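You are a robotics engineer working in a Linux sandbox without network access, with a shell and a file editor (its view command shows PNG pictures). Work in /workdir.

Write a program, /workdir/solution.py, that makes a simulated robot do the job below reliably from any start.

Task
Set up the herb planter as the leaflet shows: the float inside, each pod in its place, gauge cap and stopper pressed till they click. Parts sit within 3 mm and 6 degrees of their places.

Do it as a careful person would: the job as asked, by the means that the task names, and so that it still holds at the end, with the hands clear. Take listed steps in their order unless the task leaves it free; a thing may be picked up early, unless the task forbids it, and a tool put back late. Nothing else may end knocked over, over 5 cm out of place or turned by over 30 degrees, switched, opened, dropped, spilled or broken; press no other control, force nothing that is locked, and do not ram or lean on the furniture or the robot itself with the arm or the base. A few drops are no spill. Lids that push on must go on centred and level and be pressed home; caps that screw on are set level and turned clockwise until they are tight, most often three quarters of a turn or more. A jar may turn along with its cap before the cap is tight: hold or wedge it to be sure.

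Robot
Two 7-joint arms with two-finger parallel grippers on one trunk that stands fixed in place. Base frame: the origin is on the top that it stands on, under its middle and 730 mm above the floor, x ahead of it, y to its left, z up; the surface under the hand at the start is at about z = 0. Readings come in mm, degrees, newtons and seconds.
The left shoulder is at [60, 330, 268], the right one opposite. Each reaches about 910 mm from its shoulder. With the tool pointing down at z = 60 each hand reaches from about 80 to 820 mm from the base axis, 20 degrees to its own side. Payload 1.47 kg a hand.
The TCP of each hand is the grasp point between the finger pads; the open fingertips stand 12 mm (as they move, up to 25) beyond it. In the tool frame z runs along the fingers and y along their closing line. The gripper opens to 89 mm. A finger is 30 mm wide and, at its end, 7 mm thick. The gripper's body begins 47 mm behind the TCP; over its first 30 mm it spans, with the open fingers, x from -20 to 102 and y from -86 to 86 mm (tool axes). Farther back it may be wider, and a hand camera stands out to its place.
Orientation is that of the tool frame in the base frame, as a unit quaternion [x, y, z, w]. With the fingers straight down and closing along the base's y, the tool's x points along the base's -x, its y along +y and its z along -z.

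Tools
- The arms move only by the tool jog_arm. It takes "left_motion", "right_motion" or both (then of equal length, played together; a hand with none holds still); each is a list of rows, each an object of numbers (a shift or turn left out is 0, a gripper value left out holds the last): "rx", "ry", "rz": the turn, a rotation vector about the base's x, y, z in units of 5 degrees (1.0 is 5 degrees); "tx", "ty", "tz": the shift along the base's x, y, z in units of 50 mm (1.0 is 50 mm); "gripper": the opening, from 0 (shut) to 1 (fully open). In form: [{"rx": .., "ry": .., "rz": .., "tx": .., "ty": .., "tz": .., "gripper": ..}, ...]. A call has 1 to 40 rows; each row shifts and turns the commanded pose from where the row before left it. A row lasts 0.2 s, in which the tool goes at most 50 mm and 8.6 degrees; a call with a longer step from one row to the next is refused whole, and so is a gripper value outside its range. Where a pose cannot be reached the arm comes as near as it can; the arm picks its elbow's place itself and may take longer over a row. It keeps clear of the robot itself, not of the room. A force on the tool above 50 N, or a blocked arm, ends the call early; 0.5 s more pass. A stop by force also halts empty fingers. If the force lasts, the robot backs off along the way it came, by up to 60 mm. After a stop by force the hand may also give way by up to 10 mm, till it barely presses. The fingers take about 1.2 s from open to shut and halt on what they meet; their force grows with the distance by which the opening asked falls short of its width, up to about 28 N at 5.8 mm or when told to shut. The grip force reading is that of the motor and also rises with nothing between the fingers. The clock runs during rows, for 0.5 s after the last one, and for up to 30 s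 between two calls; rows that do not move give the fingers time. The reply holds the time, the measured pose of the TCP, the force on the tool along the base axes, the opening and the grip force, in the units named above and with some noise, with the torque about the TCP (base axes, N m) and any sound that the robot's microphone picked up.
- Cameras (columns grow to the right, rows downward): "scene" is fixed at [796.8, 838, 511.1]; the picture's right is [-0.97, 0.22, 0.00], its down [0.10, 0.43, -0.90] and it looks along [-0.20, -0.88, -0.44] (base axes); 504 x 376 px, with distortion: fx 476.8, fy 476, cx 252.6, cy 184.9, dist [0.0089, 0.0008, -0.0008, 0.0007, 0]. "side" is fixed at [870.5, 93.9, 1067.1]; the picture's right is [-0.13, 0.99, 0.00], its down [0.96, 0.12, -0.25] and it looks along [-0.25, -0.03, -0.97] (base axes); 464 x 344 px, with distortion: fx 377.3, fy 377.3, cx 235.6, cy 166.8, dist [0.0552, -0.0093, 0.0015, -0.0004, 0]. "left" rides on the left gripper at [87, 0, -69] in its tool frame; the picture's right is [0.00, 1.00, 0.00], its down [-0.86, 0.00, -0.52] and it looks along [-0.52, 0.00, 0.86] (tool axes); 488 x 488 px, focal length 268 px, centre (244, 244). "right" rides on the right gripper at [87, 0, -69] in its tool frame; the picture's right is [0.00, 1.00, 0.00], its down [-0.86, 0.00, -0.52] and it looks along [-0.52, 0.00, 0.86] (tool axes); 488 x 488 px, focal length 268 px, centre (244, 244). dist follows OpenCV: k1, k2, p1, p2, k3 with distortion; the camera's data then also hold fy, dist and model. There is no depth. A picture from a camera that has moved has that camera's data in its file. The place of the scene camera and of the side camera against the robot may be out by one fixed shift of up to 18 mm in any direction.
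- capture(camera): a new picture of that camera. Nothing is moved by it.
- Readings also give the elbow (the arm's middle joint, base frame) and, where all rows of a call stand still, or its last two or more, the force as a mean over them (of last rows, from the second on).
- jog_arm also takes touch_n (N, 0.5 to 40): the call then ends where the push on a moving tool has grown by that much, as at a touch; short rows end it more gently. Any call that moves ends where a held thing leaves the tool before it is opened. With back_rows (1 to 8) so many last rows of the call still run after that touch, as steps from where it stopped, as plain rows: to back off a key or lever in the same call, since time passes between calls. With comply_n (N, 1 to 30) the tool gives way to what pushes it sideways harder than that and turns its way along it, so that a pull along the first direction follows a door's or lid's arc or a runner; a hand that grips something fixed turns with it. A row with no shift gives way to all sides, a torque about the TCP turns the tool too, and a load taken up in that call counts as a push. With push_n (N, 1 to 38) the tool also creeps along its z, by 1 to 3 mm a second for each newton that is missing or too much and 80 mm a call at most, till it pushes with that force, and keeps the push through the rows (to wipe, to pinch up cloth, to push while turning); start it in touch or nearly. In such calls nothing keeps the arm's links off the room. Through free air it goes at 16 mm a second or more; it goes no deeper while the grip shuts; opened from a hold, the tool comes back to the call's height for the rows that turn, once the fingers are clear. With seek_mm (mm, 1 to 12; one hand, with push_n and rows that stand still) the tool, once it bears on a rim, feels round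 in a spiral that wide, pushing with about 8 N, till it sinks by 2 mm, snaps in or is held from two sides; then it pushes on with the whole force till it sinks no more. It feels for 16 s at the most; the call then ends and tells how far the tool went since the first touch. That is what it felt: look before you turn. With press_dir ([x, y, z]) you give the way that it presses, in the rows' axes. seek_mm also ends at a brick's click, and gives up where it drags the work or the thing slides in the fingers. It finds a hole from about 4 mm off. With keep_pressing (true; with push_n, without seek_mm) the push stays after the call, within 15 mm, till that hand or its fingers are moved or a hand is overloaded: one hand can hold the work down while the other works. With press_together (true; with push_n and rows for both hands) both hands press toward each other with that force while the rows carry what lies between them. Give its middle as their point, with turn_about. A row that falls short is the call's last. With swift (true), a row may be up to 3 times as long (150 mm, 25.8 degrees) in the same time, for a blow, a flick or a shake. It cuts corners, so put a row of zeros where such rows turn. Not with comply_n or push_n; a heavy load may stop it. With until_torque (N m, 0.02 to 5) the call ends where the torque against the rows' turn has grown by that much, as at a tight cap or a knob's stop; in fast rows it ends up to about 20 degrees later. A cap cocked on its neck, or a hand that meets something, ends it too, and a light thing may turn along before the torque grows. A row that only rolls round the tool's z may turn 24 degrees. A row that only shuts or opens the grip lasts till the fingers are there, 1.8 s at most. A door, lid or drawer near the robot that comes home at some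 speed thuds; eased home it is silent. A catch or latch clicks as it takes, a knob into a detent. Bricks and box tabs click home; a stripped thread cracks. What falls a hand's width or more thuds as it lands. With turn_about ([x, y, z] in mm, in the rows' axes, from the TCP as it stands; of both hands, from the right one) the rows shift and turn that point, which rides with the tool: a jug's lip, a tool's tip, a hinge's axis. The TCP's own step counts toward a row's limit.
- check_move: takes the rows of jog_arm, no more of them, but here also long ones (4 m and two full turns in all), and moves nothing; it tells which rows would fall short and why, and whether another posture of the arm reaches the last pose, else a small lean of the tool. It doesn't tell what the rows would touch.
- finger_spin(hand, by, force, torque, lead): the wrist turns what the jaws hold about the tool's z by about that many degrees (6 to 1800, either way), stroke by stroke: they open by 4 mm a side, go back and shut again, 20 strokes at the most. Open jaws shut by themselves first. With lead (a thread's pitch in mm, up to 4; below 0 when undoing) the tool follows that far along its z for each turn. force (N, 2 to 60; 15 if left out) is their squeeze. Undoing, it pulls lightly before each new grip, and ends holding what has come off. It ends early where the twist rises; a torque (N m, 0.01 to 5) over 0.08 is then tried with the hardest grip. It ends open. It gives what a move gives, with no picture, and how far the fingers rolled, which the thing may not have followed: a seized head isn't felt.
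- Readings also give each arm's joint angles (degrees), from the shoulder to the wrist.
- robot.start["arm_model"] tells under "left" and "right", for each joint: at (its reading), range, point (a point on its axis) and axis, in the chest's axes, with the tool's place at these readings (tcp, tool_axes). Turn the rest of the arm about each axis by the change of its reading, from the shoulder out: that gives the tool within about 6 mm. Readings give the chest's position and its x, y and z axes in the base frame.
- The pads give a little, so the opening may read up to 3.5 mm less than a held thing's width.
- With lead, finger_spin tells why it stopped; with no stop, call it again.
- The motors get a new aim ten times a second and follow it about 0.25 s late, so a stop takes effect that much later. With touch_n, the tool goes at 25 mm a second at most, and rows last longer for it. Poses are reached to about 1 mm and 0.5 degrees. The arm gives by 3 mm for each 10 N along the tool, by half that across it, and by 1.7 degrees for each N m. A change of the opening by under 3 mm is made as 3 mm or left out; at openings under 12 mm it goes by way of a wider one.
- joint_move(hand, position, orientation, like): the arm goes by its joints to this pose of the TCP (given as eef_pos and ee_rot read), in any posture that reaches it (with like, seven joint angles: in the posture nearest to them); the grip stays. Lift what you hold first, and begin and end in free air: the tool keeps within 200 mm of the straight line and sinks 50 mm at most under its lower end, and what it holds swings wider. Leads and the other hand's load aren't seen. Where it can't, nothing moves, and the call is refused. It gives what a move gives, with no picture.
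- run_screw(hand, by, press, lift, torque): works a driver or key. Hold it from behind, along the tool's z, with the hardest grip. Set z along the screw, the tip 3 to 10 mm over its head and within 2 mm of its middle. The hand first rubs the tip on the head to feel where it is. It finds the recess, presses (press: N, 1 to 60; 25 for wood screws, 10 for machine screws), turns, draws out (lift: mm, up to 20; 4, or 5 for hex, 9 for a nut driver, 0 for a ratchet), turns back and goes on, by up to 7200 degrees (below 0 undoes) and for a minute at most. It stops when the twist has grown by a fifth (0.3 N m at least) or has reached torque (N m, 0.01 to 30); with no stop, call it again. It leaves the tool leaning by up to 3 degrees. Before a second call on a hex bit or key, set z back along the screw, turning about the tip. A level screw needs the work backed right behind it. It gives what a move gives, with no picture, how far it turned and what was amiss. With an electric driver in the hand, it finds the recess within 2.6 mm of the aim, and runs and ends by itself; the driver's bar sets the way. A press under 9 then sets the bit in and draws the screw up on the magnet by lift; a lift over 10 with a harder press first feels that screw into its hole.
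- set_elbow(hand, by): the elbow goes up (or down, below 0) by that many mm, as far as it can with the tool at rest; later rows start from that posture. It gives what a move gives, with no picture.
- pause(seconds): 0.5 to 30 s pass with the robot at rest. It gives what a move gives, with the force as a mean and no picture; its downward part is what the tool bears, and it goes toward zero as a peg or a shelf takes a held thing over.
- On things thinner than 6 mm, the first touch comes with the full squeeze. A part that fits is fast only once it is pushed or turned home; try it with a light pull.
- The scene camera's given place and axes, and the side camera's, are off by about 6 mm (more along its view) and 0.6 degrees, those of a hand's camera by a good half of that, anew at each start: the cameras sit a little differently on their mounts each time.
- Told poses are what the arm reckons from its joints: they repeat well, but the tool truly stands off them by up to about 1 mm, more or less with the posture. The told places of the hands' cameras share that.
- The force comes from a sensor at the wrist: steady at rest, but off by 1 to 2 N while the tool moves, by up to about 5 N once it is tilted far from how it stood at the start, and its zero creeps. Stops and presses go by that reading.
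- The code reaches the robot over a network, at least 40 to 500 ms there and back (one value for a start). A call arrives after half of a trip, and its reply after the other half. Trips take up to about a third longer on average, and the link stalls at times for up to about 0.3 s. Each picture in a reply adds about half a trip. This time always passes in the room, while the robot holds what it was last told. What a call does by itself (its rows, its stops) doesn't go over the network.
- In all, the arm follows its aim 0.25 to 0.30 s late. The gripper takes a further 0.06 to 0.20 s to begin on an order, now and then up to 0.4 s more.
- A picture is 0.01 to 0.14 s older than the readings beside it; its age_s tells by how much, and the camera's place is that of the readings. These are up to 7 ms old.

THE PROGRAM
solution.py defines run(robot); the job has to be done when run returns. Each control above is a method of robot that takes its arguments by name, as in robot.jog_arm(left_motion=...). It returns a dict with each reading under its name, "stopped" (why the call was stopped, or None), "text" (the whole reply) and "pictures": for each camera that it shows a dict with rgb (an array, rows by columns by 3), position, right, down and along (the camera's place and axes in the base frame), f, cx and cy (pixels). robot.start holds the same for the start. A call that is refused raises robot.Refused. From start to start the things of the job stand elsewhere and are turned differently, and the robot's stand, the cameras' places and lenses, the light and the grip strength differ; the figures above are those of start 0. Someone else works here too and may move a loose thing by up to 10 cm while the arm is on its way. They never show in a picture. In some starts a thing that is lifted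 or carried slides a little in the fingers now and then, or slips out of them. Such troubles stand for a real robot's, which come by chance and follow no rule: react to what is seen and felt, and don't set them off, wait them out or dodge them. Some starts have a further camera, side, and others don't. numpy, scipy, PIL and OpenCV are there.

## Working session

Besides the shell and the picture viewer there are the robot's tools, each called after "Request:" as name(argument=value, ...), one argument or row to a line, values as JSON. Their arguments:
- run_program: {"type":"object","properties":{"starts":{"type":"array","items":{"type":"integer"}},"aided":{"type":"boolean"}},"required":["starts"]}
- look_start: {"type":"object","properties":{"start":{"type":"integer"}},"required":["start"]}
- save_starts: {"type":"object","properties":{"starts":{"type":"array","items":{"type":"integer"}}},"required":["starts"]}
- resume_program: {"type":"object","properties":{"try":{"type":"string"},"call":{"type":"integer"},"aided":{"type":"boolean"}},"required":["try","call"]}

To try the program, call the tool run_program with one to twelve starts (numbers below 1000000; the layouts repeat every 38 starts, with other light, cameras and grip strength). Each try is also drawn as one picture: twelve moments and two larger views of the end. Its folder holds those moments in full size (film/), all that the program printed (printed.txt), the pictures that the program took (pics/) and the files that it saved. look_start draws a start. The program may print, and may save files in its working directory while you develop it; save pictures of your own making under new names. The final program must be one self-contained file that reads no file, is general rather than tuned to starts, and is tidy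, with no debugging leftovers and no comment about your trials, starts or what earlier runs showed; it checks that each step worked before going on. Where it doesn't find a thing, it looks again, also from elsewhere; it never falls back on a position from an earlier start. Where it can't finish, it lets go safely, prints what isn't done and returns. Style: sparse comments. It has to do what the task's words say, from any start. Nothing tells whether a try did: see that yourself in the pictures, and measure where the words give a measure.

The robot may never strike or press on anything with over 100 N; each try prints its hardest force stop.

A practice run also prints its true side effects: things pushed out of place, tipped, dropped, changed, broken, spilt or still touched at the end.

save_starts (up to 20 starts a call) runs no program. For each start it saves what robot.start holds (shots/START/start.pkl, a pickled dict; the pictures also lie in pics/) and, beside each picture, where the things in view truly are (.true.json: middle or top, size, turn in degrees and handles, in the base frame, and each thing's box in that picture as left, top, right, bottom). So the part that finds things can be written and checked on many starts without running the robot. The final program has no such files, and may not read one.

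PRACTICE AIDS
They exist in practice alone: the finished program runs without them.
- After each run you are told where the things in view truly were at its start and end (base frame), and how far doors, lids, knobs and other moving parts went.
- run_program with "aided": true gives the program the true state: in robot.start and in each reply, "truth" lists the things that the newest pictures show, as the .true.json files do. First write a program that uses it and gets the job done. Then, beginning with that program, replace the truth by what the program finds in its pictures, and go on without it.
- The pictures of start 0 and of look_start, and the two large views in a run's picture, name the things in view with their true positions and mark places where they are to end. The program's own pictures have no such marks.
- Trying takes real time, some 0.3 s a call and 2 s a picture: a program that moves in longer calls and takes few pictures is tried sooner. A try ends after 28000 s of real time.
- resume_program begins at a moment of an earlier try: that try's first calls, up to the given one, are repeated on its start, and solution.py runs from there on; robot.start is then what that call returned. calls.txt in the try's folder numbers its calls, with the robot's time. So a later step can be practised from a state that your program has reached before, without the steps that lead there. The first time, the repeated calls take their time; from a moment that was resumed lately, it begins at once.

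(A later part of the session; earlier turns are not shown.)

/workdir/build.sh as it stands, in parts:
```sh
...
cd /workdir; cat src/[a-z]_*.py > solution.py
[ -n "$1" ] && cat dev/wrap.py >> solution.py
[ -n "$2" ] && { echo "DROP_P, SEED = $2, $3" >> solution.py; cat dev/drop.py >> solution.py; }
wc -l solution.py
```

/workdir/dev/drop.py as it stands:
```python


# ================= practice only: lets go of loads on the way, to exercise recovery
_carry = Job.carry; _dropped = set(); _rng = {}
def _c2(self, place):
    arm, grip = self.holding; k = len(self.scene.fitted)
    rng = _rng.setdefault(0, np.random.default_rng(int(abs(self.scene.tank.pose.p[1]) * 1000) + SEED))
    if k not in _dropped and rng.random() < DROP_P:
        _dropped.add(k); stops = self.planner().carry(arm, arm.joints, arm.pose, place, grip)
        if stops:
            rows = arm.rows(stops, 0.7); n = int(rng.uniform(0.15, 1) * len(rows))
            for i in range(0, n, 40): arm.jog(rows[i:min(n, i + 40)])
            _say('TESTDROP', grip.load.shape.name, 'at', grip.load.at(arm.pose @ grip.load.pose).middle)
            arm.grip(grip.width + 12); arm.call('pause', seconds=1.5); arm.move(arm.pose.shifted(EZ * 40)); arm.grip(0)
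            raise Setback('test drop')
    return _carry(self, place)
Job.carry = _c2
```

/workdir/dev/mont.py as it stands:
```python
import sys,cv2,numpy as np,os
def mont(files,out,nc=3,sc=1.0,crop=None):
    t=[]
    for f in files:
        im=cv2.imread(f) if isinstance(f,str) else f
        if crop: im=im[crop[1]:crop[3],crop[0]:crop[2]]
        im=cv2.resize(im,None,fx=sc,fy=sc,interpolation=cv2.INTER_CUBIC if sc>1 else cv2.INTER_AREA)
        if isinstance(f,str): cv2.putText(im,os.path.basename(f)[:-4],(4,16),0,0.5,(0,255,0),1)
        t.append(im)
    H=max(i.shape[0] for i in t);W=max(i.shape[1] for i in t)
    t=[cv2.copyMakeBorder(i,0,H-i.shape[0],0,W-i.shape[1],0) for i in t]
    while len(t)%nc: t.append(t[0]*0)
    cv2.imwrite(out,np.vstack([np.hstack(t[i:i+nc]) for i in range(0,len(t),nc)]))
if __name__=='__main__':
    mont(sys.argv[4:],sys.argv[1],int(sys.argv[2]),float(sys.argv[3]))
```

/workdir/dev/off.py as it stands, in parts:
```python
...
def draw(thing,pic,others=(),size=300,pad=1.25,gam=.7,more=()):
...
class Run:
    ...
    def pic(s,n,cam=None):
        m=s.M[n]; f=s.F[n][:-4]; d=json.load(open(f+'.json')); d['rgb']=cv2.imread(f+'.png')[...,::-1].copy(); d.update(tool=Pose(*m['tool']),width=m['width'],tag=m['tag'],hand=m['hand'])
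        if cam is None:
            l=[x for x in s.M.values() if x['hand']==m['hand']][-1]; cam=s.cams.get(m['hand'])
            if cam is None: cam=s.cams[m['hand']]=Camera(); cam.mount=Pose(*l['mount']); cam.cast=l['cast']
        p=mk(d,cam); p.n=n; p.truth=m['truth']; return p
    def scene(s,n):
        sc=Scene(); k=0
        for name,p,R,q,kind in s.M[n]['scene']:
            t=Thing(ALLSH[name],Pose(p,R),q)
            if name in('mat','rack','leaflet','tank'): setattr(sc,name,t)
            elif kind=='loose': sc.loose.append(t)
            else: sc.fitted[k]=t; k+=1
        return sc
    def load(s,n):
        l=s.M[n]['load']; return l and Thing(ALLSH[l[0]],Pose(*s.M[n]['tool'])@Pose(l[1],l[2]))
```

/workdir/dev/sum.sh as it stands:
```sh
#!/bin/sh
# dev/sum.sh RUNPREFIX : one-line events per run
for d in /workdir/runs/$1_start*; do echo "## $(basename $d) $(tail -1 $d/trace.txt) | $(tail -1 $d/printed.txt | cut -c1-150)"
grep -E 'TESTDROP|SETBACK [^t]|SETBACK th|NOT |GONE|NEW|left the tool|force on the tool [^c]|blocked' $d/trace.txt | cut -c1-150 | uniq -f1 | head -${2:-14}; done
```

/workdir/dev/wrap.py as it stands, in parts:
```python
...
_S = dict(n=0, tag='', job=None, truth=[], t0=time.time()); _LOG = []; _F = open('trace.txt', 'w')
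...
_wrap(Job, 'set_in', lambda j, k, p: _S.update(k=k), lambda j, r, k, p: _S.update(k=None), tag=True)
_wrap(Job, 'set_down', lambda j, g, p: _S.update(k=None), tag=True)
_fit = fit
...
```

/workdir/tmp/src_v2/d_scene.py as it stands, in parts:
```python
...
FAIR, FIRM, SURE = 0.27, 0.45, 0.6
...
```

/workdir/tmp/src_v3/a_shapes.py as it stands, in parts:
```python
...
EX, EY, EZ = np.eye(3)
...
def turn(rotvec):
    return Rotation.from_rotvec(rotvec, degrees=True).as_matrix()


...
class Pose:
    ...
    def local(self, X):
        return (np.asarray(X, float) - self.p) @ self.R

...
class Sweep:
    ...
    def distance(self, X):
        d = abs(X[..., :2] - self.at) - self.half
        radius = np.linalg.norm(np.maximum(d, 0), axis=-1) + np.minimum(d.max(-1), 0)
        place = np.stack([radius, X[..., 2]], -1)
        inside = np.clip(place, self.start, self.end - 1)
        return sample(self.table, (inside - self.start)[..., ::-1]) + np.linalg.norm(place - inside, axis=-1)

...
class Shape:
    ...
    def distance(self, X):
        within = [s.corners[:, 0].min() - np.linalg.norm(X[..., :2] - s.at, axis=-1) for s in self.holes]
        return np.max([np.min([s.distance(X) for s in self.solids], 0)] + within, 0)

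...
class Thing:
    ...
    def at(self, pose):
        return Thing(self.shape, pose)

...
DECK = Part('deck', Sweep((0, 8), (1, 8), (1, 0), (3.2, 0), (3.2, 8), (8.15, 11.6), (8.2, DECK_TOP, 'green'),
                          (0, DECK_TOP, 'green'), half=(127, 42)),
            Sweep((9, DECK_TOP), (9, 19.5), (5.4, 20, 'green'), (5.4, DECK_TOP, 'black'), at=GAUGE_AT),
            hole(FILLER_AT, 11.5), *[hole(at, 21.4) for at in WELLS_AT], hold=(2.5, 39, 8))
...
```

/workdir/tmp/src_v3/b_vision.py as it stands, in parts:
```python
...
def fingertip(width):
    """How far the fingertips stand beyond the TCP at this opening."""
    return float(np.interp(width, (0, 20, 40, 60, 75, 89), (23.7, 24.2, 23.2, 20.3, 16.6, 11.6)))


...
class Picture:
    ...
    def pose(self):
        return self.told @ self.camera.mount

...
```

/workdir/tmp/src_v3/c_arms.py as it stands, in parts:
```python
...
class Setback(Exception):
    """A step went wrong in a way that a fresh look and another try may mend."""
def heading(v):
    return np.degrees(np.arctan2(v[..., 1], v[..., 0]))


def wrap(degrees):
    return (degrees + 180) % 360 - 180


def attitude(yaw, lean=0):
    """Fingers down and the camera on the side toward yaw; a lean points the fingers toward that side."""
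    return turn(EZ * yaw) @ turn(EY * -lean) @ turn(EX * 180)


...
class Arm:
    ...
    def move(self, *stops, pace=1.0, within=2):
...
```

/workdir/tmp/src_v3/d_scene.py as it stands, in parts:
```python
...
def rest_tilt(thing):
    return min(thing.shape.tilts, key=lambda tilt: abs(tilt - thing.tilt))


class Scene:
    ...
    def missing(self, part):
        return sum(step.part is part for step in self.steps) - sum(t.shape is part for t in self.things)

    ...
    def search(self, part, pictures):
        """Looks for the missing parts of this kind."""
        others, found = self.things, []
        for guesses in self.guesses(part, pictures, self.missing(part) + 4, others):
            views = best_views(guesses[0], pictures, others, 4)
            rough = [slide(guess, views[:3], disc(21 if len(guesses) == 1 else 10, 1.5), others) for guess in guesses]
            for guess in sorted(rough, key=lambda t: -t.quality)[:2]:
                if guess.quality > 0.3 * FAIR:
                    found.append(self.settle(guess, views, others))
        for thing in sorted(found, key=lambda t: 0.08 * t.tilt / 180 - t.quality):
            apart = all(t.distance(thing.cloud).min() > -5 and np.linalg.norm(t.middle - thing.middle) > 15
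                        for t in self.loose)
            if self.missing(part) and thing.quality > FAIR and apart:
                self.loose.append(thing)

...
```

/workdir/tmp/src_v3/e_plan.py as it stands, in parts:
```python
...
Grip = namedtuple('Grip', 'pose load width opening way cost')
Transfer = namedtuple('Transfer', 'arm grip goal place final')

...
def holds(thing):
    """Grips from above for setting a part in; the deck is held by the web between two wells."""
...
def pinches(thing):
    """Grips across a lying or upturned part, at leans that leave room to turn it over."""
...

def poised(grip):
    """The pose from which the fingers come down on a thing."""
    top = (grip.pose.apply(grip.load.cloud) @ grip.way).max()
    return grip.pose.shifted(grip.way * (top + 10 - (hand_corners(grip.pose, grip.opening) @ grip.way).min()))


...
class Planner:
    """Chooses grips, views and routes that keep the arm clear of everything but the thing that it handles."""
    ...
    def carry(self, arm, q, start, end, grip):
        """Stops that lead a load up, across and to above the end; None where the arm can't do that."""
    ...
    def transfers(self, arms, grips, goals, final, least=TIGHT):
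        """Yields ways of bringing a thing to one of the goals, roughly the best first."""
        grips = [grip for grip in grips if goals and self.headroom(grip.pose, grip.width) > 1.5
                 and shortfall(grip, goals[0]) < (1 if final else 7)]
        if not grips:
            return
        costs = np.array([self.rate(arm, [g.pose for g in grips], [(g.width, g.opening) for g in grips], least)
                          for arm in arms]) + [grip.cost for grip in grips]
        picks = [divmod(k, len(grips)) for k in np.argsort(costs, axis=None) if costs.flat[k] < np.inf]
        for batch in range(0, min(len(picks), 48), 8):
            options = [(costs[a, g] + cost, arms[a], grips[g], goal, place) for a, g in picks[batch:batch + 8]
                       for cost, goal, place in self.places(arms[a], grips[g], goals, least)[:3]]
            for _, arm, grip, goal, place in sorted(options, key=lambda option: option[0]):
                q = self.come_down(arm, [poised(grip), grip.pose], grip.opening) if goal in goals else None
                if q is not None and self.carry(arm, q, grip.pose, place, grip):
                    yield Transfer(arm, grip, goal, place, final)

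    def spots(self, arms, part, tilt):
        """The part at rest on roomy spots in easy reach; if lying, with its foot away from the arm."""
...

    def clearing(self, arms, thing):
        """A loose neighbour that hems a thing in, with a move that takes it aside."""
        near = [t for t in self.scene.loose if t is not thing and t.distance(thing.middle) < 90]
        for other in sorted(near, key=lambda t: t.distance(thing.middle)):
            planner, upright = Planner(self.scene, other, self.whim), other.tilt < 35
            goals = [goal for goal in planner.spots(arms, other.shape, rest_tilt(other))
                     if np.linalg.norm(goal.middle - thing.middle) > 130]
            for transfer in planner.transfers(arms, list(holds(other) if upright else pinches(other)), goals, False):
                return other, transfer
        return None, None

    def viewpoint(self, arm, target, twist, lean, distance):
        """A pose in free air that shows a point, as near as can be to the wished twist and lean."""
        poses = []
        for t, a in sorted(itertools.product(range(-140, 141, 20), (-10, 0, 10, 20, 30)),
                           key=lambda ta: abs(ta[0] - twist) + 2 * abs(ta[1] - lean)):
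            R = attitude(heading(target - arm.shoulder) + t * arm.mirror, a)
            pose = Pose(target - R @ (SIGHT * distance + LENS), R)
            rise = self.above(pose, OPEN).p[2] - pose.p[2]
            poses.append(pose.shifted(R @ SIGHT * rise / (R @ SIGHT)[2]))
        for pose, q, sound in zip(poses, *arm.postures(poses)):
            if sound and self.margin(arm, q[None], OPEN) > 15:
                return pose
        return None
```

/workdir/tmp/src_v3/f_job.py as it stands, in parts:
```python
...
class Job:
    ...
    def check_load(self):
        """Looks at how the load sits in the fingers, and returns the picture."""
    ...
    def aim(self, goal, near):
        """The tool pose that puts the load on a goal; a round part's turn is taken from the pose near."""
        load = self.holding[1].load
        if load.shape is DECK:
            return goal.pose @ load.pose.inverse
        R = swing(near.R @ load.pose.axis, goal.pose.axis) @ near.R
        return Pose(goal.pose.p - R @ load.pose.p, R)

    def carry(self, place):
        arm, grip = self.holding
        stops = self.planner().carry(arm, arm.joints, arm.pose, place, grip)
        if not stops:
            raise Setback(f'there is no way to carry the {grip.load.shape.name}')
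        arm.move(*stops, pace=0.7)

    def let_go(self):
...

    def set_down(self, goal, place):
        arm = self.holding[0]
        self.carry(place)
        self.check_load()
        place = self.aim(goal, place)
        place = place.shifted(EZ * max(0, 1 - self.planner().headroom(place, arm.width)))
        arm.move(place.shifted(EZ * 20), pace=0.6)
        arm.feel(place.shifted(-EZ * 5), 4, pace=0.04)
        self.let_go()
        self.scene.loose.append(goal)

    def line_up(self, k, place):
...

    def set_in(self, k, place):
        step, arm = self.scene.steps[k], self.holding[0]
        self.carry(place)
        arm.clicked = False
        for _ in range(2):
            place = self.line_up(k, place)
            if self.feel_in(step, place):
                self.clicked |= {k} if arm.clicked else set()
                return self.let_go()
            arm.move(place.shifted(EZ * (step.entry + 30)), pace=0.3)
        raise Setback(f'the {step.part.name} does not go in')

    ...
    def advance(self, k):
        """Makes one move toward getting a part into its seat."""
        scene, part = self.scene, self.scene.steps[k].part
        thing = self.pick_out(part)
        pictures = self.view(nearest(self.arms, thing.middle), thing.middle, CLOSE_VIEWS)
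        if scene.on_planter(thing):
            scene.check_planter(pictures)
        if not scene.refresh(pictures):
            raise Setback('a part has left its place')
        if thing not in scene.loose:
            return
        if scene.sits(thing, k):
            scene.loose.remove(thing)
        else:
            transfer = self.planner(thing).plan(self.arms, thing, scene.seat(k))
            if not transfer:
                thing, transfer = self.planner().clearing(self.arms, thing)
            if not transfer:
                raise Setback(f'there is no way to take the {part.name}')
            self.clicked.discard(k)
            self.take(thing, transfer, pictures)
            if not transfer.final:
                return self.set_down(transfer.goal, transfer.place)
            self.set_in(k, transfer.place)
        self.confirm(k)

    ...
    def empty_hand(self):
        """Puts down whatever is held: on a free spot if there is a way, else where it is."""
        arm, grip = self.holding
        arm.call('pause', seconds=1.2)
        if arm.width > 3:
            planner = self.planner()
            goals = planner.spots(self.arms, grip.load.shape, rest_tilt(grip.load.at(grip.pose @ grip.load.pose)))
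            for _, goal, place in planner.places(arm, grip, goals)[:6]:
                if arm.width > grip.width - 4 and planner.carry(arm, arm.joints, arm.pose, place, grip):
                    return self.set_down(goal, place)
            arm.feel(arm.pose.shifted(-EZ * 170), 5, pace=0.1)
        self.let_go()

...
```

Request:
run_program(
  starts=[101,102,103,104,105,106],
  aided=true,
)

```text
start 101: the program ran to its end; ended at 1928 s after 1235 calls; force stops 0; side effects: none; picture: runs/020_start101/film.png
truly, at the start (base frame, mm): level float middle [680.0, 113.0, 48.0], turned -43.0 degrees; green planter deck middle [672.0, -346.0, 18.0], turned 90.0 degrees; black net pot middle [495.0, -455.0, 36.0], turned 90.0 degrees; purple basil pod middle [711.0, 246.0, 47.0], turned 77.0 degrees; clear dome middle [625.0, 130.0, 34.0], turned 90.0 degrees; black net pot middle [469.0, -361.0, 36.0], turned 21.0 degrees; yellow mint pod middle [474.0, 334.0, 47.0], turned 19.0 degrees; clear dome middle [603.0, 26.0, 34.0], turned 21.0 degrees; black net pot middle [513.0, -273.0, 36.0], turned -145.0 degrees; orange thyme pod middle [538.0, 126.0, 47.0], turned -88.0 degrees; clear dome middle [692.0, 321.0, 34.0], turned 9.0 degrees; gauge cap middle [708.0, -130.0, 21.0], turned -10.0 degrees; blue filler stopper middle [720.0, -74.0, 19.0], turned 147.0 degrees; herb planter leaflet middle [268.0, -159.0, 133.0], turned 89.0 degrees; white planter tank middle [495.0, -75.0, 38.0], turned 90.0 degrees; brown potting mat middle [585.0, -75.0, 12.0], turned 90.0 degrees
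truly, at the end (base frame, mm): level float middle [473.0, -183.0, 53.0], turned -74.0 degrees; green planter deck middle [495.0, -74.0, 70.0], turned 90.0 degrees; black net pot middle [496.0, 14.0, 58.0], turned 126.0 degrees; purple basil pod middle [495.0, -126.0, 73.0], turned -89.0 degrees; clear dome middle [496.0, -127.0, 101.0], turned 40.0 degrees; black net pot middle [496.0, -126.0, 58.0], turned 91.0 degrees; yellow mint pod middle [495.0, -57.0, 73.0], turned -49.0 degrees; clear dome middle [495.0, 14.0, 101.0], turned -40.0 degrees; black net pot middle [496.0, -56.0, 58.0], turned -135.0 degrees; orange thyme pod middle [496.0, 14.0, 73.0], turned -136.0 degrees; clear dome middle [496.0, -56.0, 101.0], turned -2.0 degrees; gauge cap middle [473.0, -182.0, 89.0], turned 25.0 degrees; blue filler stopper middle [515.0, -182.0, 77.0], turned -171.0 degrees; herb planter leaflet middle [268.0, -159.0, 133.0], turned 89.0 degrees
Trying again: test drop
Trying again: test drop
Trying again: test drop
Trying again: test drop
Trying again: test drop
Trying again: test drop
Trying again: test drop
Trying again: test drop
Trying again: test drop
The planter is set up.

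start 102: the program ran to its end; ended at 994 s after 643 calls; force stops 0; side effects: none; picture: runs/020_start102/film.png
truly, at the start (base frame, mm): level float middle [663.0, 19.0, 48.0], turned 105.0 degrees; green planter deck middle [645.0, -290.0, 18.0], turned 90.0 degrees; black net pot middle [536.0, -438.0, 36.0], turned -168.0 degrees; purple basil pod middle [556.0, 287.0, 47.0], turned 49.0 degrees; clear dome middle [593.0, 23.0, 34.0], turned 4.0 degrees; black net pot middle [488.0, -355.0, 36.0], turned 173.0 degrees; yellow mint pod middle [429.0, 330.0, 47.0], turned -1.0 degrees; clear dome middle [625.0, 265.0, 34.0], turned 90.0 degrees; black net pot middle [637.0, -98.0, 36.0], turned 108.0 degrees; orange thyme pod middle [600.0, 209.0, 47.0], turned 3.0 degrees; clear dome middle [666.0, 407.0, 31.0], turned 134.0 degrees; gauge cap middle [651.0, -33.0, 21.0], turned 94.0 degrees; blue filler stopper middle [713.0, 167.0, 19.0], turned -167.0 degrees; herb planter leaflet middle [222.0, -86.0, 133.0], turned 88.0 degrees; white planter tank middle [495.0, -25.0, 38.0], turned 90.0 degrees; brown potting mat middle [585.0, -25.0, 12.0], turned 90.0 degrees
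truly, at the end (base frame, mm): level float middle [472.0, -133.0, 53.0], turned 35.0 degrees; green planter deck middle [495.0, -26.0, 70.0], turned 90.0 degrees; black net pot middle [536.0, -438.0, 36.0], turned -168.0 degrees; purple basil pod middle [556.0, 287.0, 47.0], turned 49.0 degrees; clear dome middle [655.0, 104.0, 34.0], turned 13.0 degrees; black net pot middle [488.0, -355.0, 36.0], turned 173.0 degrees; yellow mint pod middle [429.0, 330.0, 47.0], turned -1.0 degrees; clear dome middle [625.0, 265.0, 34.0], turned 90.0 degrees; black net pot middle [655.0, -211.0, 36.0], turned 118.0 degrees; orange thyme pod middle [600.0, 209.0, 47.0], turned 3.0 degrees; clear dome middle [666.0, 407.0, 31.0], turned 134.0 degrees; gauge cap middle [473.0, -134.0, 89.0], turned -48.0 degrees; blue filler stopper middle [572.0, -79.0, 19.0], turned 154.0 degrees; platter middle [390.0, -345.0, -127.0], turned 90.0 degrees
Trying again: test drop
Trying again: test drop
Trying again: test drop
Trying again: there is no way to take the stopper
Trying again: there is no way to take the stopper
Trying again: there is no way to take the stopper
Trying again: there is no way to take the stopper
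Trying again: there is no way to take the stopper
Trying again: there is no way to take the stopper
Trying again: there is no way to take the stopper
Trying again: there is no way to take the stopper
Not done: stopper not in place, net pot not in place, net pot not in place, net pot not in place, basil pod not in place, mint pod not in place, thyme pod not in place, dome not in place, dome not in place, dome not in place

start 103: the program ran to its end; ended at 1307 s after 803 calls; force stops 0; side effects: none; picture: runs/020_start103/film.png
truly, at the start (base frame, mm): level float middle [729.0, -57.0, 48.0], turned -140.0 degrees; green planter deck middle [645.0, -190.0, 18.0], turned 90.0 degrees; black net pot middle [501.0, -327.0, 36.0], turned -120.0 degrees; purple basil pod middle [692.0, 354.0, 47.0], turned 171.0 degrees; clear dome middle [631.0, 183.0, 34.0], turned -100.0 degrees; black net pot middle [468.0, -210.0, 36.0], turned -27.0 degrees; yellow mint pod middle [348.0, 338.0, 39.0], turned -175.0 degrees; clear dome middle [617.0, 353.0, 34.0], turned -77.0 degrees; black net pot middle [464.0, -132.0, 36.0], turned 3.0 degrees; orange thyme pod middle [476.0, 263.0, 47.0], turned -44.0 degrees; clear dome middle [657.0, 444.0, 34.0], turned 101.0 degrees; gauge cap middle [738.0, -126.0, 21.0], turned -86.0 degrees; blue filler stopper middle [681.0, 297.0, 19.0], turned -109.0 degrees; white planter tank middle [495.0, 75.0, 38.0], turned 90.0 degrees; brown potting mat middle [585.0, 75.0, 12.0], turned 90.0 degrees; herb planter leaflet middle [241.0, -2.0, 133.0], turned 78.0 degrees
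truly, at the end (base frame, mm): level float middle [473.0, -33.0, 53.0], turned 170.0 degrees; green planter deck middle [495.0, 75.0, 70.0], turned 90.0 degrees; black net pot middle [495.0, 92.0, 58.0], turned -91.0 degrees; purple basil pod middle [495.0, 22.0, 73.0], turned 101.0 degrees; clear dome middle [495.0, 22.0, 101.0], turned -111.0 degrees; black net pot middle [496.0, 162.0, 58.0], turned -83.0 degrees; yellow mint pod middle [495.0, 91.0, 73.0], turned 176.0 degrees; clear dome middle [495.0, 162.0, 101.0], turned -87.0 degrees; black net pot middle [495.0, 23.0, 58.0], turned 14.0 degrees; orange thyme pod middle [496.0, 162.0, 73.0], turned -35.0 degrees; clear dome middle [495.0, 92.0, 101.0], turned 90.0 degrees; gauge cap middle [473.0, -33.0, 89.0], turned 105.0 degrees; blue filler stopper middle [515.0, -33.0, 77.0], turned -179.0 degrees
Trying again: test drop
Trying again: test drop
Trying again: the net pot has moved
Trying again: test drop
The planter is set up.

start 104: the program ran to its end; ended at 1421 s after 785 calls; force stops 0; side effects: none; picture: runs/020_start104/film.png
truly, at the start (base frame, mm): level float middle [721.0, 3.0, 48.0], turned -46.0 degrees; green planter deck middle [645.0, -190.0, 18.0], turned 90.0 degrees; black net pot middle [517.0, -305.0, 36.0], turned -126.0 degrees; purple basil pod middle [560.0, 394.0, 47.0], turned 39.0 degrees; clear dome middle [591.0, 152.0, 34.0], turned -9.0 degrees; black net pot middle [495.0, -217.0, 36.0], turned 90.0 degrees; yellow mint pod middle [508.0, 482.0, 47.0], turned -15.0 degrees; clear dome middle [640.0, 251.0, 34.0], turned -62.0 degrees; black net pot middle [546.0, -122.0, 36.0], turned -110.0 degrees; orange thyme pod middle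 [586.0, 80.0, 47.0], turned 129.0 degrees; clear dome middle [702.0, 476.0, 34.0], turned 39.0 degrees; gauge cap middle [724.0, 203.0, 21.0], turned -122.0 degrees; blue filler stopper middle [719.0, 74.0, 19.0], turned 43.0 degrees; white planter tank middle [495.0, 75.0, 38.0], turned 90.0 degrees; herb planter leaflet middle [230.0, -23.0, 133.0], turned 75.0 degrees; brown potting mat middle [585.0, 75.0, 12.0], turned 90.0 degrees
truly, at the end (base frame, mm): level float middle [474.0, -33.0, 53.0], turned -81.0 degrees; green planter deck middle [495.0, 75.0, 70.0], turned 90.0 degrees; black net pot middle [496.0, 94.0, 58.0], turned -116.0 degrees; purple basil pod middle [496.0, 23.0, 73.0], turned -31.0 degrees; clear dome middle [496.0, 23.0, 101.0], turned -80.0 degrees; black net pot middle [496.0, 164.0, 58.0], turned 140.0 degrees; yellow mint pod middle [497.0, 94.0, 73.0], turned -26.0 degrees; clear dome middle [496.0, 164.0, 101.0], turned -85.0 degrees; black net pot middle [496.0, 23.0, 58.0], turned -99.0 degrees; orange thyme pod middle [496.0, 163.0, 73.0], turned 119.0 degrees; clear dome middle [496.0, 94.0, 101.0], turned 29.0 degrees; gauge cap middle [473.0, -33.0, 89.0], turned 64.0 degrees; blue filler stopper middle [515.0, -33.0, 77.0], turned 33.0 degrees
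Trying again: test drop
Trying again: test drop
Trying again: test drop
Trying again: test drop
The planter is set up.

start 105: the program ran to its end; ended at 1454 s after 880 calls; force stops 0; side effects: none; picture: runs/020_start105/film.png
truly, at the start (base frame, mm): level float middle [664.0, -81.0, 48.0], turned -41.0 degrees; green planter deck middle [645.0, -290.0, 18.0], turned 90.0 degrees; black net pot middle [528.0, -411.0, 36.0], turned -113.0 degrees; purple basil pod middle [541.0, 297.0, 47.0], turned -98.0 degrees; clear dome middle [625.0, 180.0, 34.0], turned 90.0 degrees; black net pot middle [495.0, -317.0, 36.0], turned 90.0 degrees; yellow mint pod middle [384.0, 156.0, 39.0], turned 30.0 degrees; clear dome middle [546.0, 211.0, 34.0], turned 158.0 degrees; black net pot middle [599.0, -83.0, 36.0], turned 163.0 degrees; orange thyme pod middle [480.0, 210.0, 47.0], turned 90.0 degrees; clear dome middle [614.0, 380.0, 34.0], turned 175.0 degrees; gauge cap middle [718.0, 31.0, 21.0], turned -18.0 degrees; blue filler stopper middle [665.0, 49.0, 19.0], turned -49.0 degrees; white planter tank middle [495.0, -25.0, 38.0], turned 90.0 degrees; herb planter leaflet middle [234.0, -102.0, 133.0], turned 89.0 degrees; brown potting mat middle [585.0, -25.0, 12.0], turned 90.0 degrees
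truly, at the end (base frame, mm): level float middle [474.0, -132.0, 53.0], turned -75.0 degrees; green planter deck middle [496.0, -24.0, 70.0], turned 90.0 degrees; black net pot middle [496.0, 63.0, 58.0], turned -54.0 degrees; purple basil pod middle [495.0, -76.0, 73.0], turned -105.0 degrees; clear dome middle [625.0, 180.0, 34.0], turned 90.0 degrees; black net pot middle [495.0, -318.0, 36.0], turned 91.0 degrees; yellow mint pod middle [495.0, -6.0, 52.0], turned 45.0 degrees; clear dome middle [546.0, 211.0, 34.0], turned 158.0 degrees; black net pot middle [496.0, -76.0, 58.0], turned -146.0 degrees; orange thyme pod middle [480.0, 210.0, 47.0], turned 90.0 degrees; clear dome middle [614.0, 380.0, 34.0], turned 175.0 degrees; gauge cap middle [474.0, -132.0, 89.0], turned 83.0 degrees; blue filler stopper middle [516.0, -132.0, 77.0], turned -84.0 degrees; pizza roll middle [436.0, -387.0, -117.0], turned -90.0 degrees; pizza roll middle [344.0, -387.0, -117.0], turned 50.0 degrees; platter middle [390.0, -345.0, -127.0], turned 90.0 degrees
Trying again: test drop
Trying again: test drop
Trying again: the mint pod is not in its seat
Trying again: there is no way to take the mint pod
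Trying again: there is no way to take the mint pod
Trying again: there is no way to take the mint pod
Trying again: there is no way to take the mint pod
Trying again: there is no way to take the mint pod
Trying again: there is no way to take the mint pod
Trying again: there is no way to take the mint pod
Trying again: there is no way to take the mint pod
Trying again: there is no way to take the mint pod
Not done: mint pod not in place, thyme pod not in place, dome not in place, dome not in place, dome not in place

start 106: the program ran to its end; ended at 1289 s after 875 calls; force stops 0; side effects: none; picture: runs/020_start106/film.png
truly, at the start (base frame, mm): level float middle [737.0, -59.0, 48.0], turned -79.0 degrees; green planter deck middle [645.0, -190.0, 18.0], turned 90.0 degrees; black net pot middle [495.0, -305.0, 36.0], turned 90.0 degrees; purple basil pod middle [547.0, 408.0, 47.0], turned 113.0 degrees; clear dome middle [616.0, 330.0, 34.0], turned -110.0 degrees; black net pot middle [506.0, -225.0, 36.0], turned 174.0 degrees; yellow mint pod middle [391.0, 449.0, 39.0], turned -169.0 degrees; clear dome middle [647.0, 166.0, 34.0], turned 147.0 degrees; black net pot middle [622.0, 87.0, 36.0], turned 174.0 degrees; orange thyme pod middle [480.0, 310.0, 47.0], turned 90.0 degrees; clear dome middle [612.0, 438.0, 34.0], turned -9.0 degrees; gauge cap middle [733.0, 325.0, 21.0], turned 159.0 degrees; blue filler stopper middle [731.0, -105.0, 19.0], turned 5.0 degrees; herb planter leaflet middle [245.0, -52.0, 133.0], turned 81.0 degrees; white planter tank middle [495.0, 75.0, 38.0], turned 90.0 degrees; brown potting mat middle [585.0, 75.0, 12.0], turned 90.0 degrees
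truly, at the end (base frame, mm): level float middle [473.0, -33.0, 53.0], turned -128.0 degrees; green planter deck middle [495.0, 76.0, 70.0], turned 90.0 degrees; black net pot middle [496.0, 24.0, 58.0], turned 100.0 degrees; purple basil pod middle [547.0, 408.0, 47.0], turned 113.0 degrees; clear dome middle [616.0, 330.0, 34.0], turned -110.0 degrees; black net pot middle [496.0, 94.0, 58.0], turned -115.0 degrees; yellow mint pod middle [391.0, 449.0, 39.0], turned -169.0 degrees; clear dome middle [647.0, 166.0, 34.0], turned 147.0 degrees; black net pot middle [587.0, 61.0, 30.0], turned 142.0 degrees; orange thyme pod middle [480.0, 310.0, 47.0], turned 90.0 degrees; clear dome middle [612.0, 438.0, 34.0], turned -9.0 degrees; gauge cap middle [474.0, -32.0, 89.0], turned -180.0 degrees; blue filler stopper middle [516.0, -32.0, 77.0], turned -5.0 degrees; pizza roll middle [436.0, -287.0, -117.0], turned -90.0 degrees; pizza roll middle [344.0, -287.0, -117.0], turned 50.0 degrees
Trying again: the gauge cap has moved
Trying again: test drop
Trying again: test drop
Trying again: there is no way to take the net pot
Trying again: there is no way to carry the net pot
Trying again: the net pot is not to be seen
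Trying again: there is no way to take the net pot
Trying again: there is no way to take the net pot
Trying again: there is no way to take the net pot
Trying again: there is no way to take the net pot
Trying again: there is no way to take the net pot
Trying again: there is no way to take the net pot
Trying again: there is no way to take the net pot
Trying again: there is no way to take the net pot
Trying again: there is no way to take the net pot
Not done: net pot not in place, basil pod not in place, mint pod not in place, thyme pod not in place, dome not in place, dome not in place, dome not in place
```

```bash
cd /workdir && dev/sum.sh 020 30 | grep -v "no way to take" | cut -c1-130; grep -A60 "== step 5" runs/020_start105/trace.txt | grep -vE "planter q|dome@|pod@" | cut -c1-150 | head -32
```

```text
## 020_start101 1235 end t=1928 real 1959 cpu 230 | The planter is set up.
 158 TESTDROP gauge cap at [ 639.5 -180.8  137.9]
 284 TESTDROP stopper at [719.8 -73.9 142.3]
 495 TESTDROP net pot at [494.2 -47.9 148.2]
 605 TESTDROP basil pod at [ 512.1 -100.   159.5]
 742 TESTDROP mint pod at [476.5 304.7 166.5]
 829 TESTDROP thyme pod at [538.9 125.4 166.6]
 915 TESTDROP dome at [603.7  26.  131.1]
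1004 TESTDROP dome at [512.9 -43.3 171.6]
1142 TESTDROP dome at [602.7 101.3 172.9]
## 020_start102  643 end t=994 real 1021 cpu 151 | Not done: stopper not in place, net pot not in place, net pot not in place, net
  97 TESTDROP deck at [ 645.3 -290.4  135.1]
 188 TESTDROP gauge cap at [ 674.1 -240.1  133.8]
 336 TESTDROP stopper at [582.  -32.9 143.7]
## 020_start103  803 end t=1307 real 1407 cpu 167 | The planter is set up.
  99 TESTDROP deck at [ 615.  -137.8  134.8]
 191 TESTDROP gauge cap at [ 687.  -160.7  135.5]
 393 SETBACK the net pot has moved
 422     GONE net pot@[ 469.8 -211.1   35.5] t0 q0.00 err[-78.2 -22.1   5.5]
 422     NEW net pot@[ 549.  -189.4   29.6] t75 q0.64 err[ 1.  -0.4 -0.4]
 496 TESTDROP net pot at [530.1  81.7 148.2]
## 020_start104  785 end t=1421 real 1493 cpu 161 | The planter is set up.
  67 TESTDROP float at [633.6 -11.1 144.7]
 212 TESTDROP gauge cap at [473.9 -31.7 131.1]
 400 TESTDROP net pot at [ 494.9 -217.1  123.8]
 608 TESTDROP dome at [515.8 116.8 172.7]
## 020_start105  880 end t=1454 real 1463 cpu 169 | Not done: mint pod not in place, thyme pod not in place, dome not in place, do
 230 TESTDROP stopper at [ 535.1 -109.1  143.1]
 447 TESTDROP net pot at [ 495.4 -317.4  149.3]
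 580 SETBACK the mint pod is not in its seat
## 020_start106  875 end t=1289 real 1343 cpu 193 | Not done: net pot not in place, basil pod not in place, mint pod not in place,
 179 SETBACK the gauge cap has moved
 210     GONE gauge cap@[ 456.1 -135.7   25. ] t0 q0.01 err[-79.9 -43.7  -0. ]
 210     NEW gauge cap@[537.2 -91.2  25. ] t0 q0.49 err[ 1.2  0.8 -0. ]
 315 TESTDROP net pot at [619.9  88.  148.3]
 403 TESTDROP net pot at [ 502.6 -109.   148.6]
 513 SETBACK there is no way to carry the net pot
 576 SETBACK the net pot is not to be seen
 400 == step 5 net pot t=724 real 827 cpu 102
 404 take net pot@[ 528.4 -410.6   35.5] t0 q0.70 err[ 0.4  0.4 -0.5] right lean 0->0 twist 55->18 gap 20 
 415     held w42.4 [ 0.7  0.  -0.9] q [ 10.  13. -20. 126.   7.  42. -60.]
 417     load q0.72 d [0.1 0.  0.1] turn [-0. -0. -0.] err[-0.1  0.2  0.3]
 419     load q0.73 d [0.1 0.  0.1] turn [-0.  0. -0.] err[0.2 0.4 0.4]
 421     jog_arm {'touch_n': 4} [0.4 0.5 0.2] F [-0.8 -0.5  0.1] w42.4 stopped in row 29 (right hand): touch 
 421     let go [0.2 0.5 0.2] tilt 0.1
 431     confirm q0.76 [ 0.4 -0.1  0. ] tilt 0.0 err[-0.2  0.6 -0.5]
 431     confirm q0.77 [ 0.2 -0.2  0.1] tilt 0.7 err[-0.2  0.6 -0.5]
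 431 == step 6 net pot t=778 real 882 cpu 104
 435 take net pot@[ 495.3 -316.8   35.5] t0 q0.72 err[ 0.3  0.2 -0.5] right lean 0->0 twist 43->13 gap 20 
 446     held w41.6 [-0.2  0.   0.6] q [ 16.   6. -14. 135.   2.  39. -45.]
 447 TESTDROP net pot at [ 495.4 -317.4  149.3]
 448     jog_arm {} [ 495.3 -317.   192. ] F [-1.  -0.2 -0.6] w54.0 None thud
 453 SETBACK test drop
 453 recover
 454     let go [   0.1 -382.1  131.4] tilt 0.0
 485 stock 
       net pot@[496.4  -5.3  57. ] t3 q0.70 err[ 0.4  0.7 -1. ]
 485 == step 6 net pot t=852 real 961 cpu 114
 489 take net pot@[496.4  -5.3  57. ] t3 q0.70 err[ 0.4  0.7 -1. ] left lean 6->8 twist -83->-39 gap 9 
 501     held w41.6 [-0.3  0.  -0.3] q [ 32.  23.   3. 106.   8.  52. -91.]
 503     load q0.80 d [-0.4  0.  -0.3] turn [-0.   0.2 -0. ] err[-1.   0.9 -0.2]
 505     load q0.80 d [0.1 0.  0.1] turn [-0.  -0.1 -0. ] err[-1.9  0.5 -0.5]
 507     jog_arm {'touch_n': 4} [ 0.8 -0.1  0.2] F [ 0.5 -1.2  1.8] w41.6 stopped in row 29 (left hand): touch 
 507     let go [ 0.7 -0.2  0.2] tilt 0.1
 517     confirm q0.78 [ 0.2 -1.5  0. ] tilt 0.0 err[-1.3  1.1 -0.5]
 517     confirm q0.79 [ 0.1 -1.4  0.2] tilt 0.7 err[-1.3  1.1 -0.5]
 517 == step 7 basil pod t=921 real 1034 cpu 118
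 532     held w31.9 [0.4 0.  0.1] q [ 13.  12.  -9. 125.   3.  43. -58.]
 534     load q0.65 d [0.1 0.  0.1] turn [ 0.  0. -0.] err[-0.2  0.5  0.4]
 536     load q0.65 d [0.2 0.  0.1] turn [ 0. -0. -0.] err[0.3 0.2 0.3]
```

```bash
cd /workdir && grep -A400 "TESTDROP net pot at \[ 502" runs/020_start106/trace.txt | grep -vE "planter q|dome@|pod@|recover|stock|== step" | cut -c1-150 | head -16; python - <<'E'
exec(open('dev/off.py').read())
I=[]
for run,nm in (('020_start102','stopper'),('020_start106','net pot')):
    r=Run(run); ns=[n for n,m in r.M.items() if m['tag']=='advance'][-2:]
    for n in ns:
        sc=r.scene(n); t=[t for t in sc.loose if t.shape.name==nm][0]; I.append(draw(t,r.pic(n),size=380,pad=3.5)); print(t.middle,t.tilt,heading(t.pose.axis))
mont(I,'tmp/a.png',4)
E
```

```text
 403 TESTDROP net pot at [ 502.6 -109.   148.6]
 404     jog_arm {} [ 502.7 -108.9  190.9] F [0.1 0.5 0.2] w54.5 None thud
 409 SETBACK test drop
 410     let go [   7.5 -203.7  131. ] tilt 0.3
       net pot@[ 535.8 -130.    29.6] t75 q0.67 err[ 1.8  1.  -0.4] 
       net pot@[587.3  62.5  29.6] t75 q0.52 err[-0.7  0.5 -0.4]
 445 take net pot@[ 535.7 -131.1   29.6] t75 q0.64 err[ 1.7 -0.1 -0.4] right lean 20->55 twist -54->17 gap 20 to [ 460.  -165.    35.5] t0
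 456     held w53.6 [0.1 0.  0.2] q [ 20.  33.  -6. 100.  20.  62.  37.]
 458     load q0.78 d [-0.2  0.  -0.1] turn [-0.   0.1  0. ] err[-0.9  0.2  0.2]
 460     jog_arm {'touch_n': 4} [ 457.1 -168.1   56.4] F [0.1 0.6 0.8] w53.6 stopped in row 13 (right hand): touch 
 460     let go [ 460.1 -165.6    9.3] tilt 0.2
 469 SETBACK there is no way to take the net pot
       net pot@[587.8  62.6  29.6] t75 q0.52 err[-0.2  0.6 -0.4] 
       net pot@[ 462.4 -164.8   35.5] t0 q0.56 err[ 1.4  1.2 -0.5]
 501 take net pot@[587.3  63.3  29.6] t75 q0.56 err[-0.7  1.3 -0.4] left lean 52->52 twist -115->-62 gap 3 to [ 626.9 -125.    29.6] t75
 513     held w51.9 [-0.1  0.  -0.4] q [  16.   70.  -12.   44.   47.  105. -138.]
[572.86 -79.53  18.49] 180.0 65.15810037591272
[572.86 -79.53  18.49] 180.0 65.15810037591272
[587.82  62.19  29.61] 75.00000146616874 -141.7355343424532
[587.82  62.19  29.61] 75.00000146616874 -141.7355343424532
```

View /workdir/tmp/a.png

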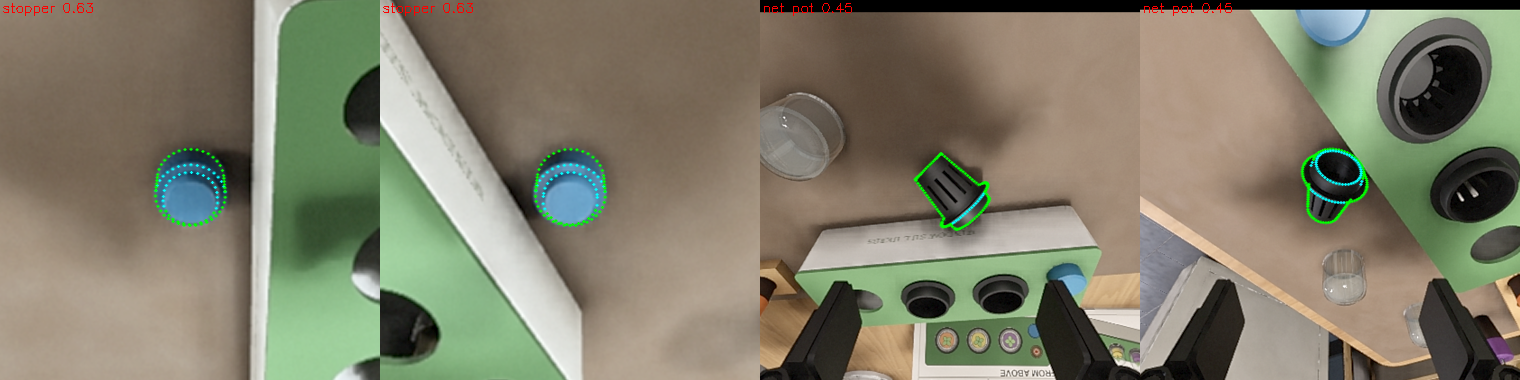

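```bash
cd /workdir && python - <<'E'
def rep(f,old,new):
    s=open(f).read(); assert s.count(old)==1,(f,old,s.count(old)); open(f,'w').write(s.replace(old,new))
P='src/e_plan.py'; J='src/f_job.py'; D='src/d_scene.py'
rep(P,"'arm grip goal place final')","'arm grip goal place route final')")
rep(P,'''def poised(grip):''','''def grabs(thing):
    """Grips for taking a part aside as it is: across it anywhere, or end to end."""
    X, lying = thing.cloud, 35 < thing.tilt < 150
    for yaw, lean, roll, x in itertools.product(range(0, 360, 90 if lying else 20), (0, 15, 30, -15),
                                                (0, -12, 12) if lying else [0], (0, -9, 9, -18, 18)):
        R = turn(EZ * (heading(thing.pose.axis) + yaw)) @ turn(EX * roll) @ attitude(0, lean)
        tips = thing.middle - R[:, 0] * x
        height = max(X[:, 2].min() + 3 + abs(lean) / 4 + abs(roll) / 3, X[:, 2].max() - 45)
        tips = tips + R[:, 2] * (height - tips[2]) / R[2, 2]
        between = Pose(tips, R).local(X)
        between = between[(abs(between[:, 0]) < 13) & (between[:, 2] < -3) & (between[:, 2] > -40), 1]
        if len(between) and 5 < np.ptp(between) < 58 and (abs(x) < 10 or lying and yaw % 180 == 0):
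            width = round(np.ptp(between))
            tool = Pose(tips - R @ (0, -(between.min() + between.max()) / 2, fingertip(width)), R)
            for margin in (18, 10):
                yield Grip(tool, thing.at(tool.inverse @ thing.pose), width, width + margin, -R[:, 2],
                           1 + abs(x) / 15 + abs(roll) / 16 + (18 - margin) / 8)


def poised(grip):''')
rep(P,'''                if q is not None and self.carry(arm, q, grip.pose, place, grip):
                    yield Transfer(arm, grip, goal, place, final)
''','''                route = q is not None and self.carry(arm, q, grip.pose, place, grip)
                if route:
                    yield Transfer(arm, grip, goal, place, route, final)
''')
s=open(P).read(); old=s[s.index("    def clearing("):s.index("    def viewpoint(")]
rep(P,old,'''    def clearing(self, arms, thing):
        """A hemmed-in thing, or else a loose neighbour of it, with a move that takes it aside."""
        near = [t for t in self.scene.loose if t.shape is not DECK and t.distance(thing.middle) < 90]
        for other in sorted(near, key=lambda t: (t is not thing) * (1 + t.distance(thing.middle))):
            planner = Planner(self.scene, other, self.whim)
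            goals = [goal for goal in planner.spots(arms, other.shape, rest_tilt(other))
                     if np.linalg.norm(goal.middle - thing.middle) > 100]
            grips = [*(holds(other) if other.tilt < 35 else pinches(other)), *grabs(other)]
            for transfer in planner.transfers(arms, grips, goals, False):
                return other, transfer
        return None, None

''')
rep(J,'''    def carry(self, place):
        arm, grip = self.holding
        stops = self.planner().carry(arm, arm.joints, arm.pose, place, grip)
        if not stops:
            raise Setback(f'there is no way to carry the {grip.load.shape.name}')
        arm.move(*stops, pace=0.7)
''','''    def carry(self, transfer):
        arm, grip = self.holding
        arm.move(*self.planner().carry(arm, arm.joints, arm.pose, transfer.place, grip) or transfer.route, pace=0.7)
''')
rep(J,'''    def set_down(self, goal, place):
        arm = self.holding[0]
        self.carry(place)
        self.check_load()
        place = self.aim(goal, place)
''','''    def set_down(self, transfer):
        arm = transfer.arm
        self.carry(transfer)
        self.check_load()
        place = self.aim(transfer.goal, transfer.place)
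''')
rep(J,"        self.scene.loose.append(goal)\n","        self.scene.loose.append(transfer.goal)\n")
rep(J,'''    def set_in(self, k, place):
        step, arm = self.scene.steps[k], self.holding[0]
        self.carry(place)
''','''    def set_in(self, k, transfer):
        step, arm, place = self.scene.steps[k], transfer.arm, transfer.place
        self.carry(transfer)
''')
rep(J,"self.set_down(transfer.goal, transfer.place)\n            self.set_in(k, transfer.place)","self.set_down(transfer)\n            self.set_in(k, transfer)")
rep(J,'''                if arm.width > grip.width - 4 and planner.carry(arm, arm.joints, arm.pose, place, grip):
                    return self.set_down(goal, place)
''','''                route = arm.width > grip.width - 4 and planner.carry(arm, arm.joints, arm.pose, place, grip)
                if route:
                    return self.set_down(Transfer(arm, grip, goal, place, route, False))
''')
rep(D,'''                        for t in self.loose)
            if self.missing(part) and thing.quality > FAIR and apart:
''','''                        for t in self.loose + [t for t in self.fitted.values() if t.shape is part])
            if self.missing(part) and thing.quality > FAIR and apart:
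''')
rep('dev/wrap.py',"lambda j, g, p: _S.update(k=None)","lambda j, g: _S.update(k=None)")
rep('dev/drop.py',"def _c2(self, place):\n","def _c2(self, transfer):\n    place = transfer.place\n")
rep('dev/drop.py',"_carry(self, place)","_carry(self, transfer)")
E
cat tmp/p2.py; cat dev/prep.py
```

```text
__name__='x'; exec(open('tmp/p1.py').read())
for s in map(int,sys.argv[1:]):
    rd=pickle.load(open(f'shots/{s}/start.pkl','rb')); arms=[Arm(None,rd,h) for h in ('left','right')]; sc=true_scene(s); t0=time.time()
    for k in (0,1): sc.loose.remove([t for t in sc.loose if t.shape is sc.steps[k].part][0]); sc.fitted[k]=sc.seat(k)
    th=[t for t in sc.loose if t.shape is CAP][0]; c=th.middle; out=[]
    for yaw in range(0,360,45):
        R=turn(EZ*yaw)@turn(EY*90); th.pose=Pose(c-R@th.shape.middle,R); o=''
        for _ in range(5):
            pl=Planner(sc,th); tr=pl.plan(arms,th,sc.seat(2))
            if not tr: ot,tr=Planner(sc).clearing(arms,th); o+='CLEAR-'+ot.shape.name[:4] if tr else 'FAIL'; break
            lean=angle(tr.grip.pose.axis,-EZ); g=pl.gaps(tr.grip.pose,tr.grip.opening,pl.clouds).min()
            o+=tr.arm.side[0]+('%.0f'%lean if lean>1 else '')+('(g%.0f)'%g if g<8 else '')+('' if tr.final else '>')
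            if tr.final: break
            th.pose=tr.goal.pose
        out.append(o)
    print(s,' '.join(out),'%.0fs'%(time.time()-t0),flush=True)
def prep(s):
    if s<38: P,cams,T,d=dataset(s); truth=d['truth']
    else:
        run=os.path.basename(glob.glob(f'runs/01[23]_start{s}')[0]); P,cams=logset(run); truth=pickle.load(open(f'runs/{run}/truth.pkl','rb')); T=true_things(truth)
    S=[p for p in P if p.tag=='survey']; C=[p for p in P if p.tag in('survey','calib')]
    for h,c in cams.items(): balance(c,[p for p in S if p.hand==h])
    sc=Scene(); sc.find_mat(S); sc.leaflet=find_leaflet(S); sc.tank=sc.find_tank(S); deck=sc.find_deck(S,[MAT_TOP]); sc.loose=[deck]
    for h,c in cams.items(): calibrate(c,[p for p in C if p.hand==h],[sc.tank,deck],sc.things)
    sc.mat=fit(sc.mat,S,FLAT); sc.rack=Thing(RACK,sc.mat.pose); sc.table=find_table(S,sc.mat,sc.leaflet)
    return sc,C,T,P
```

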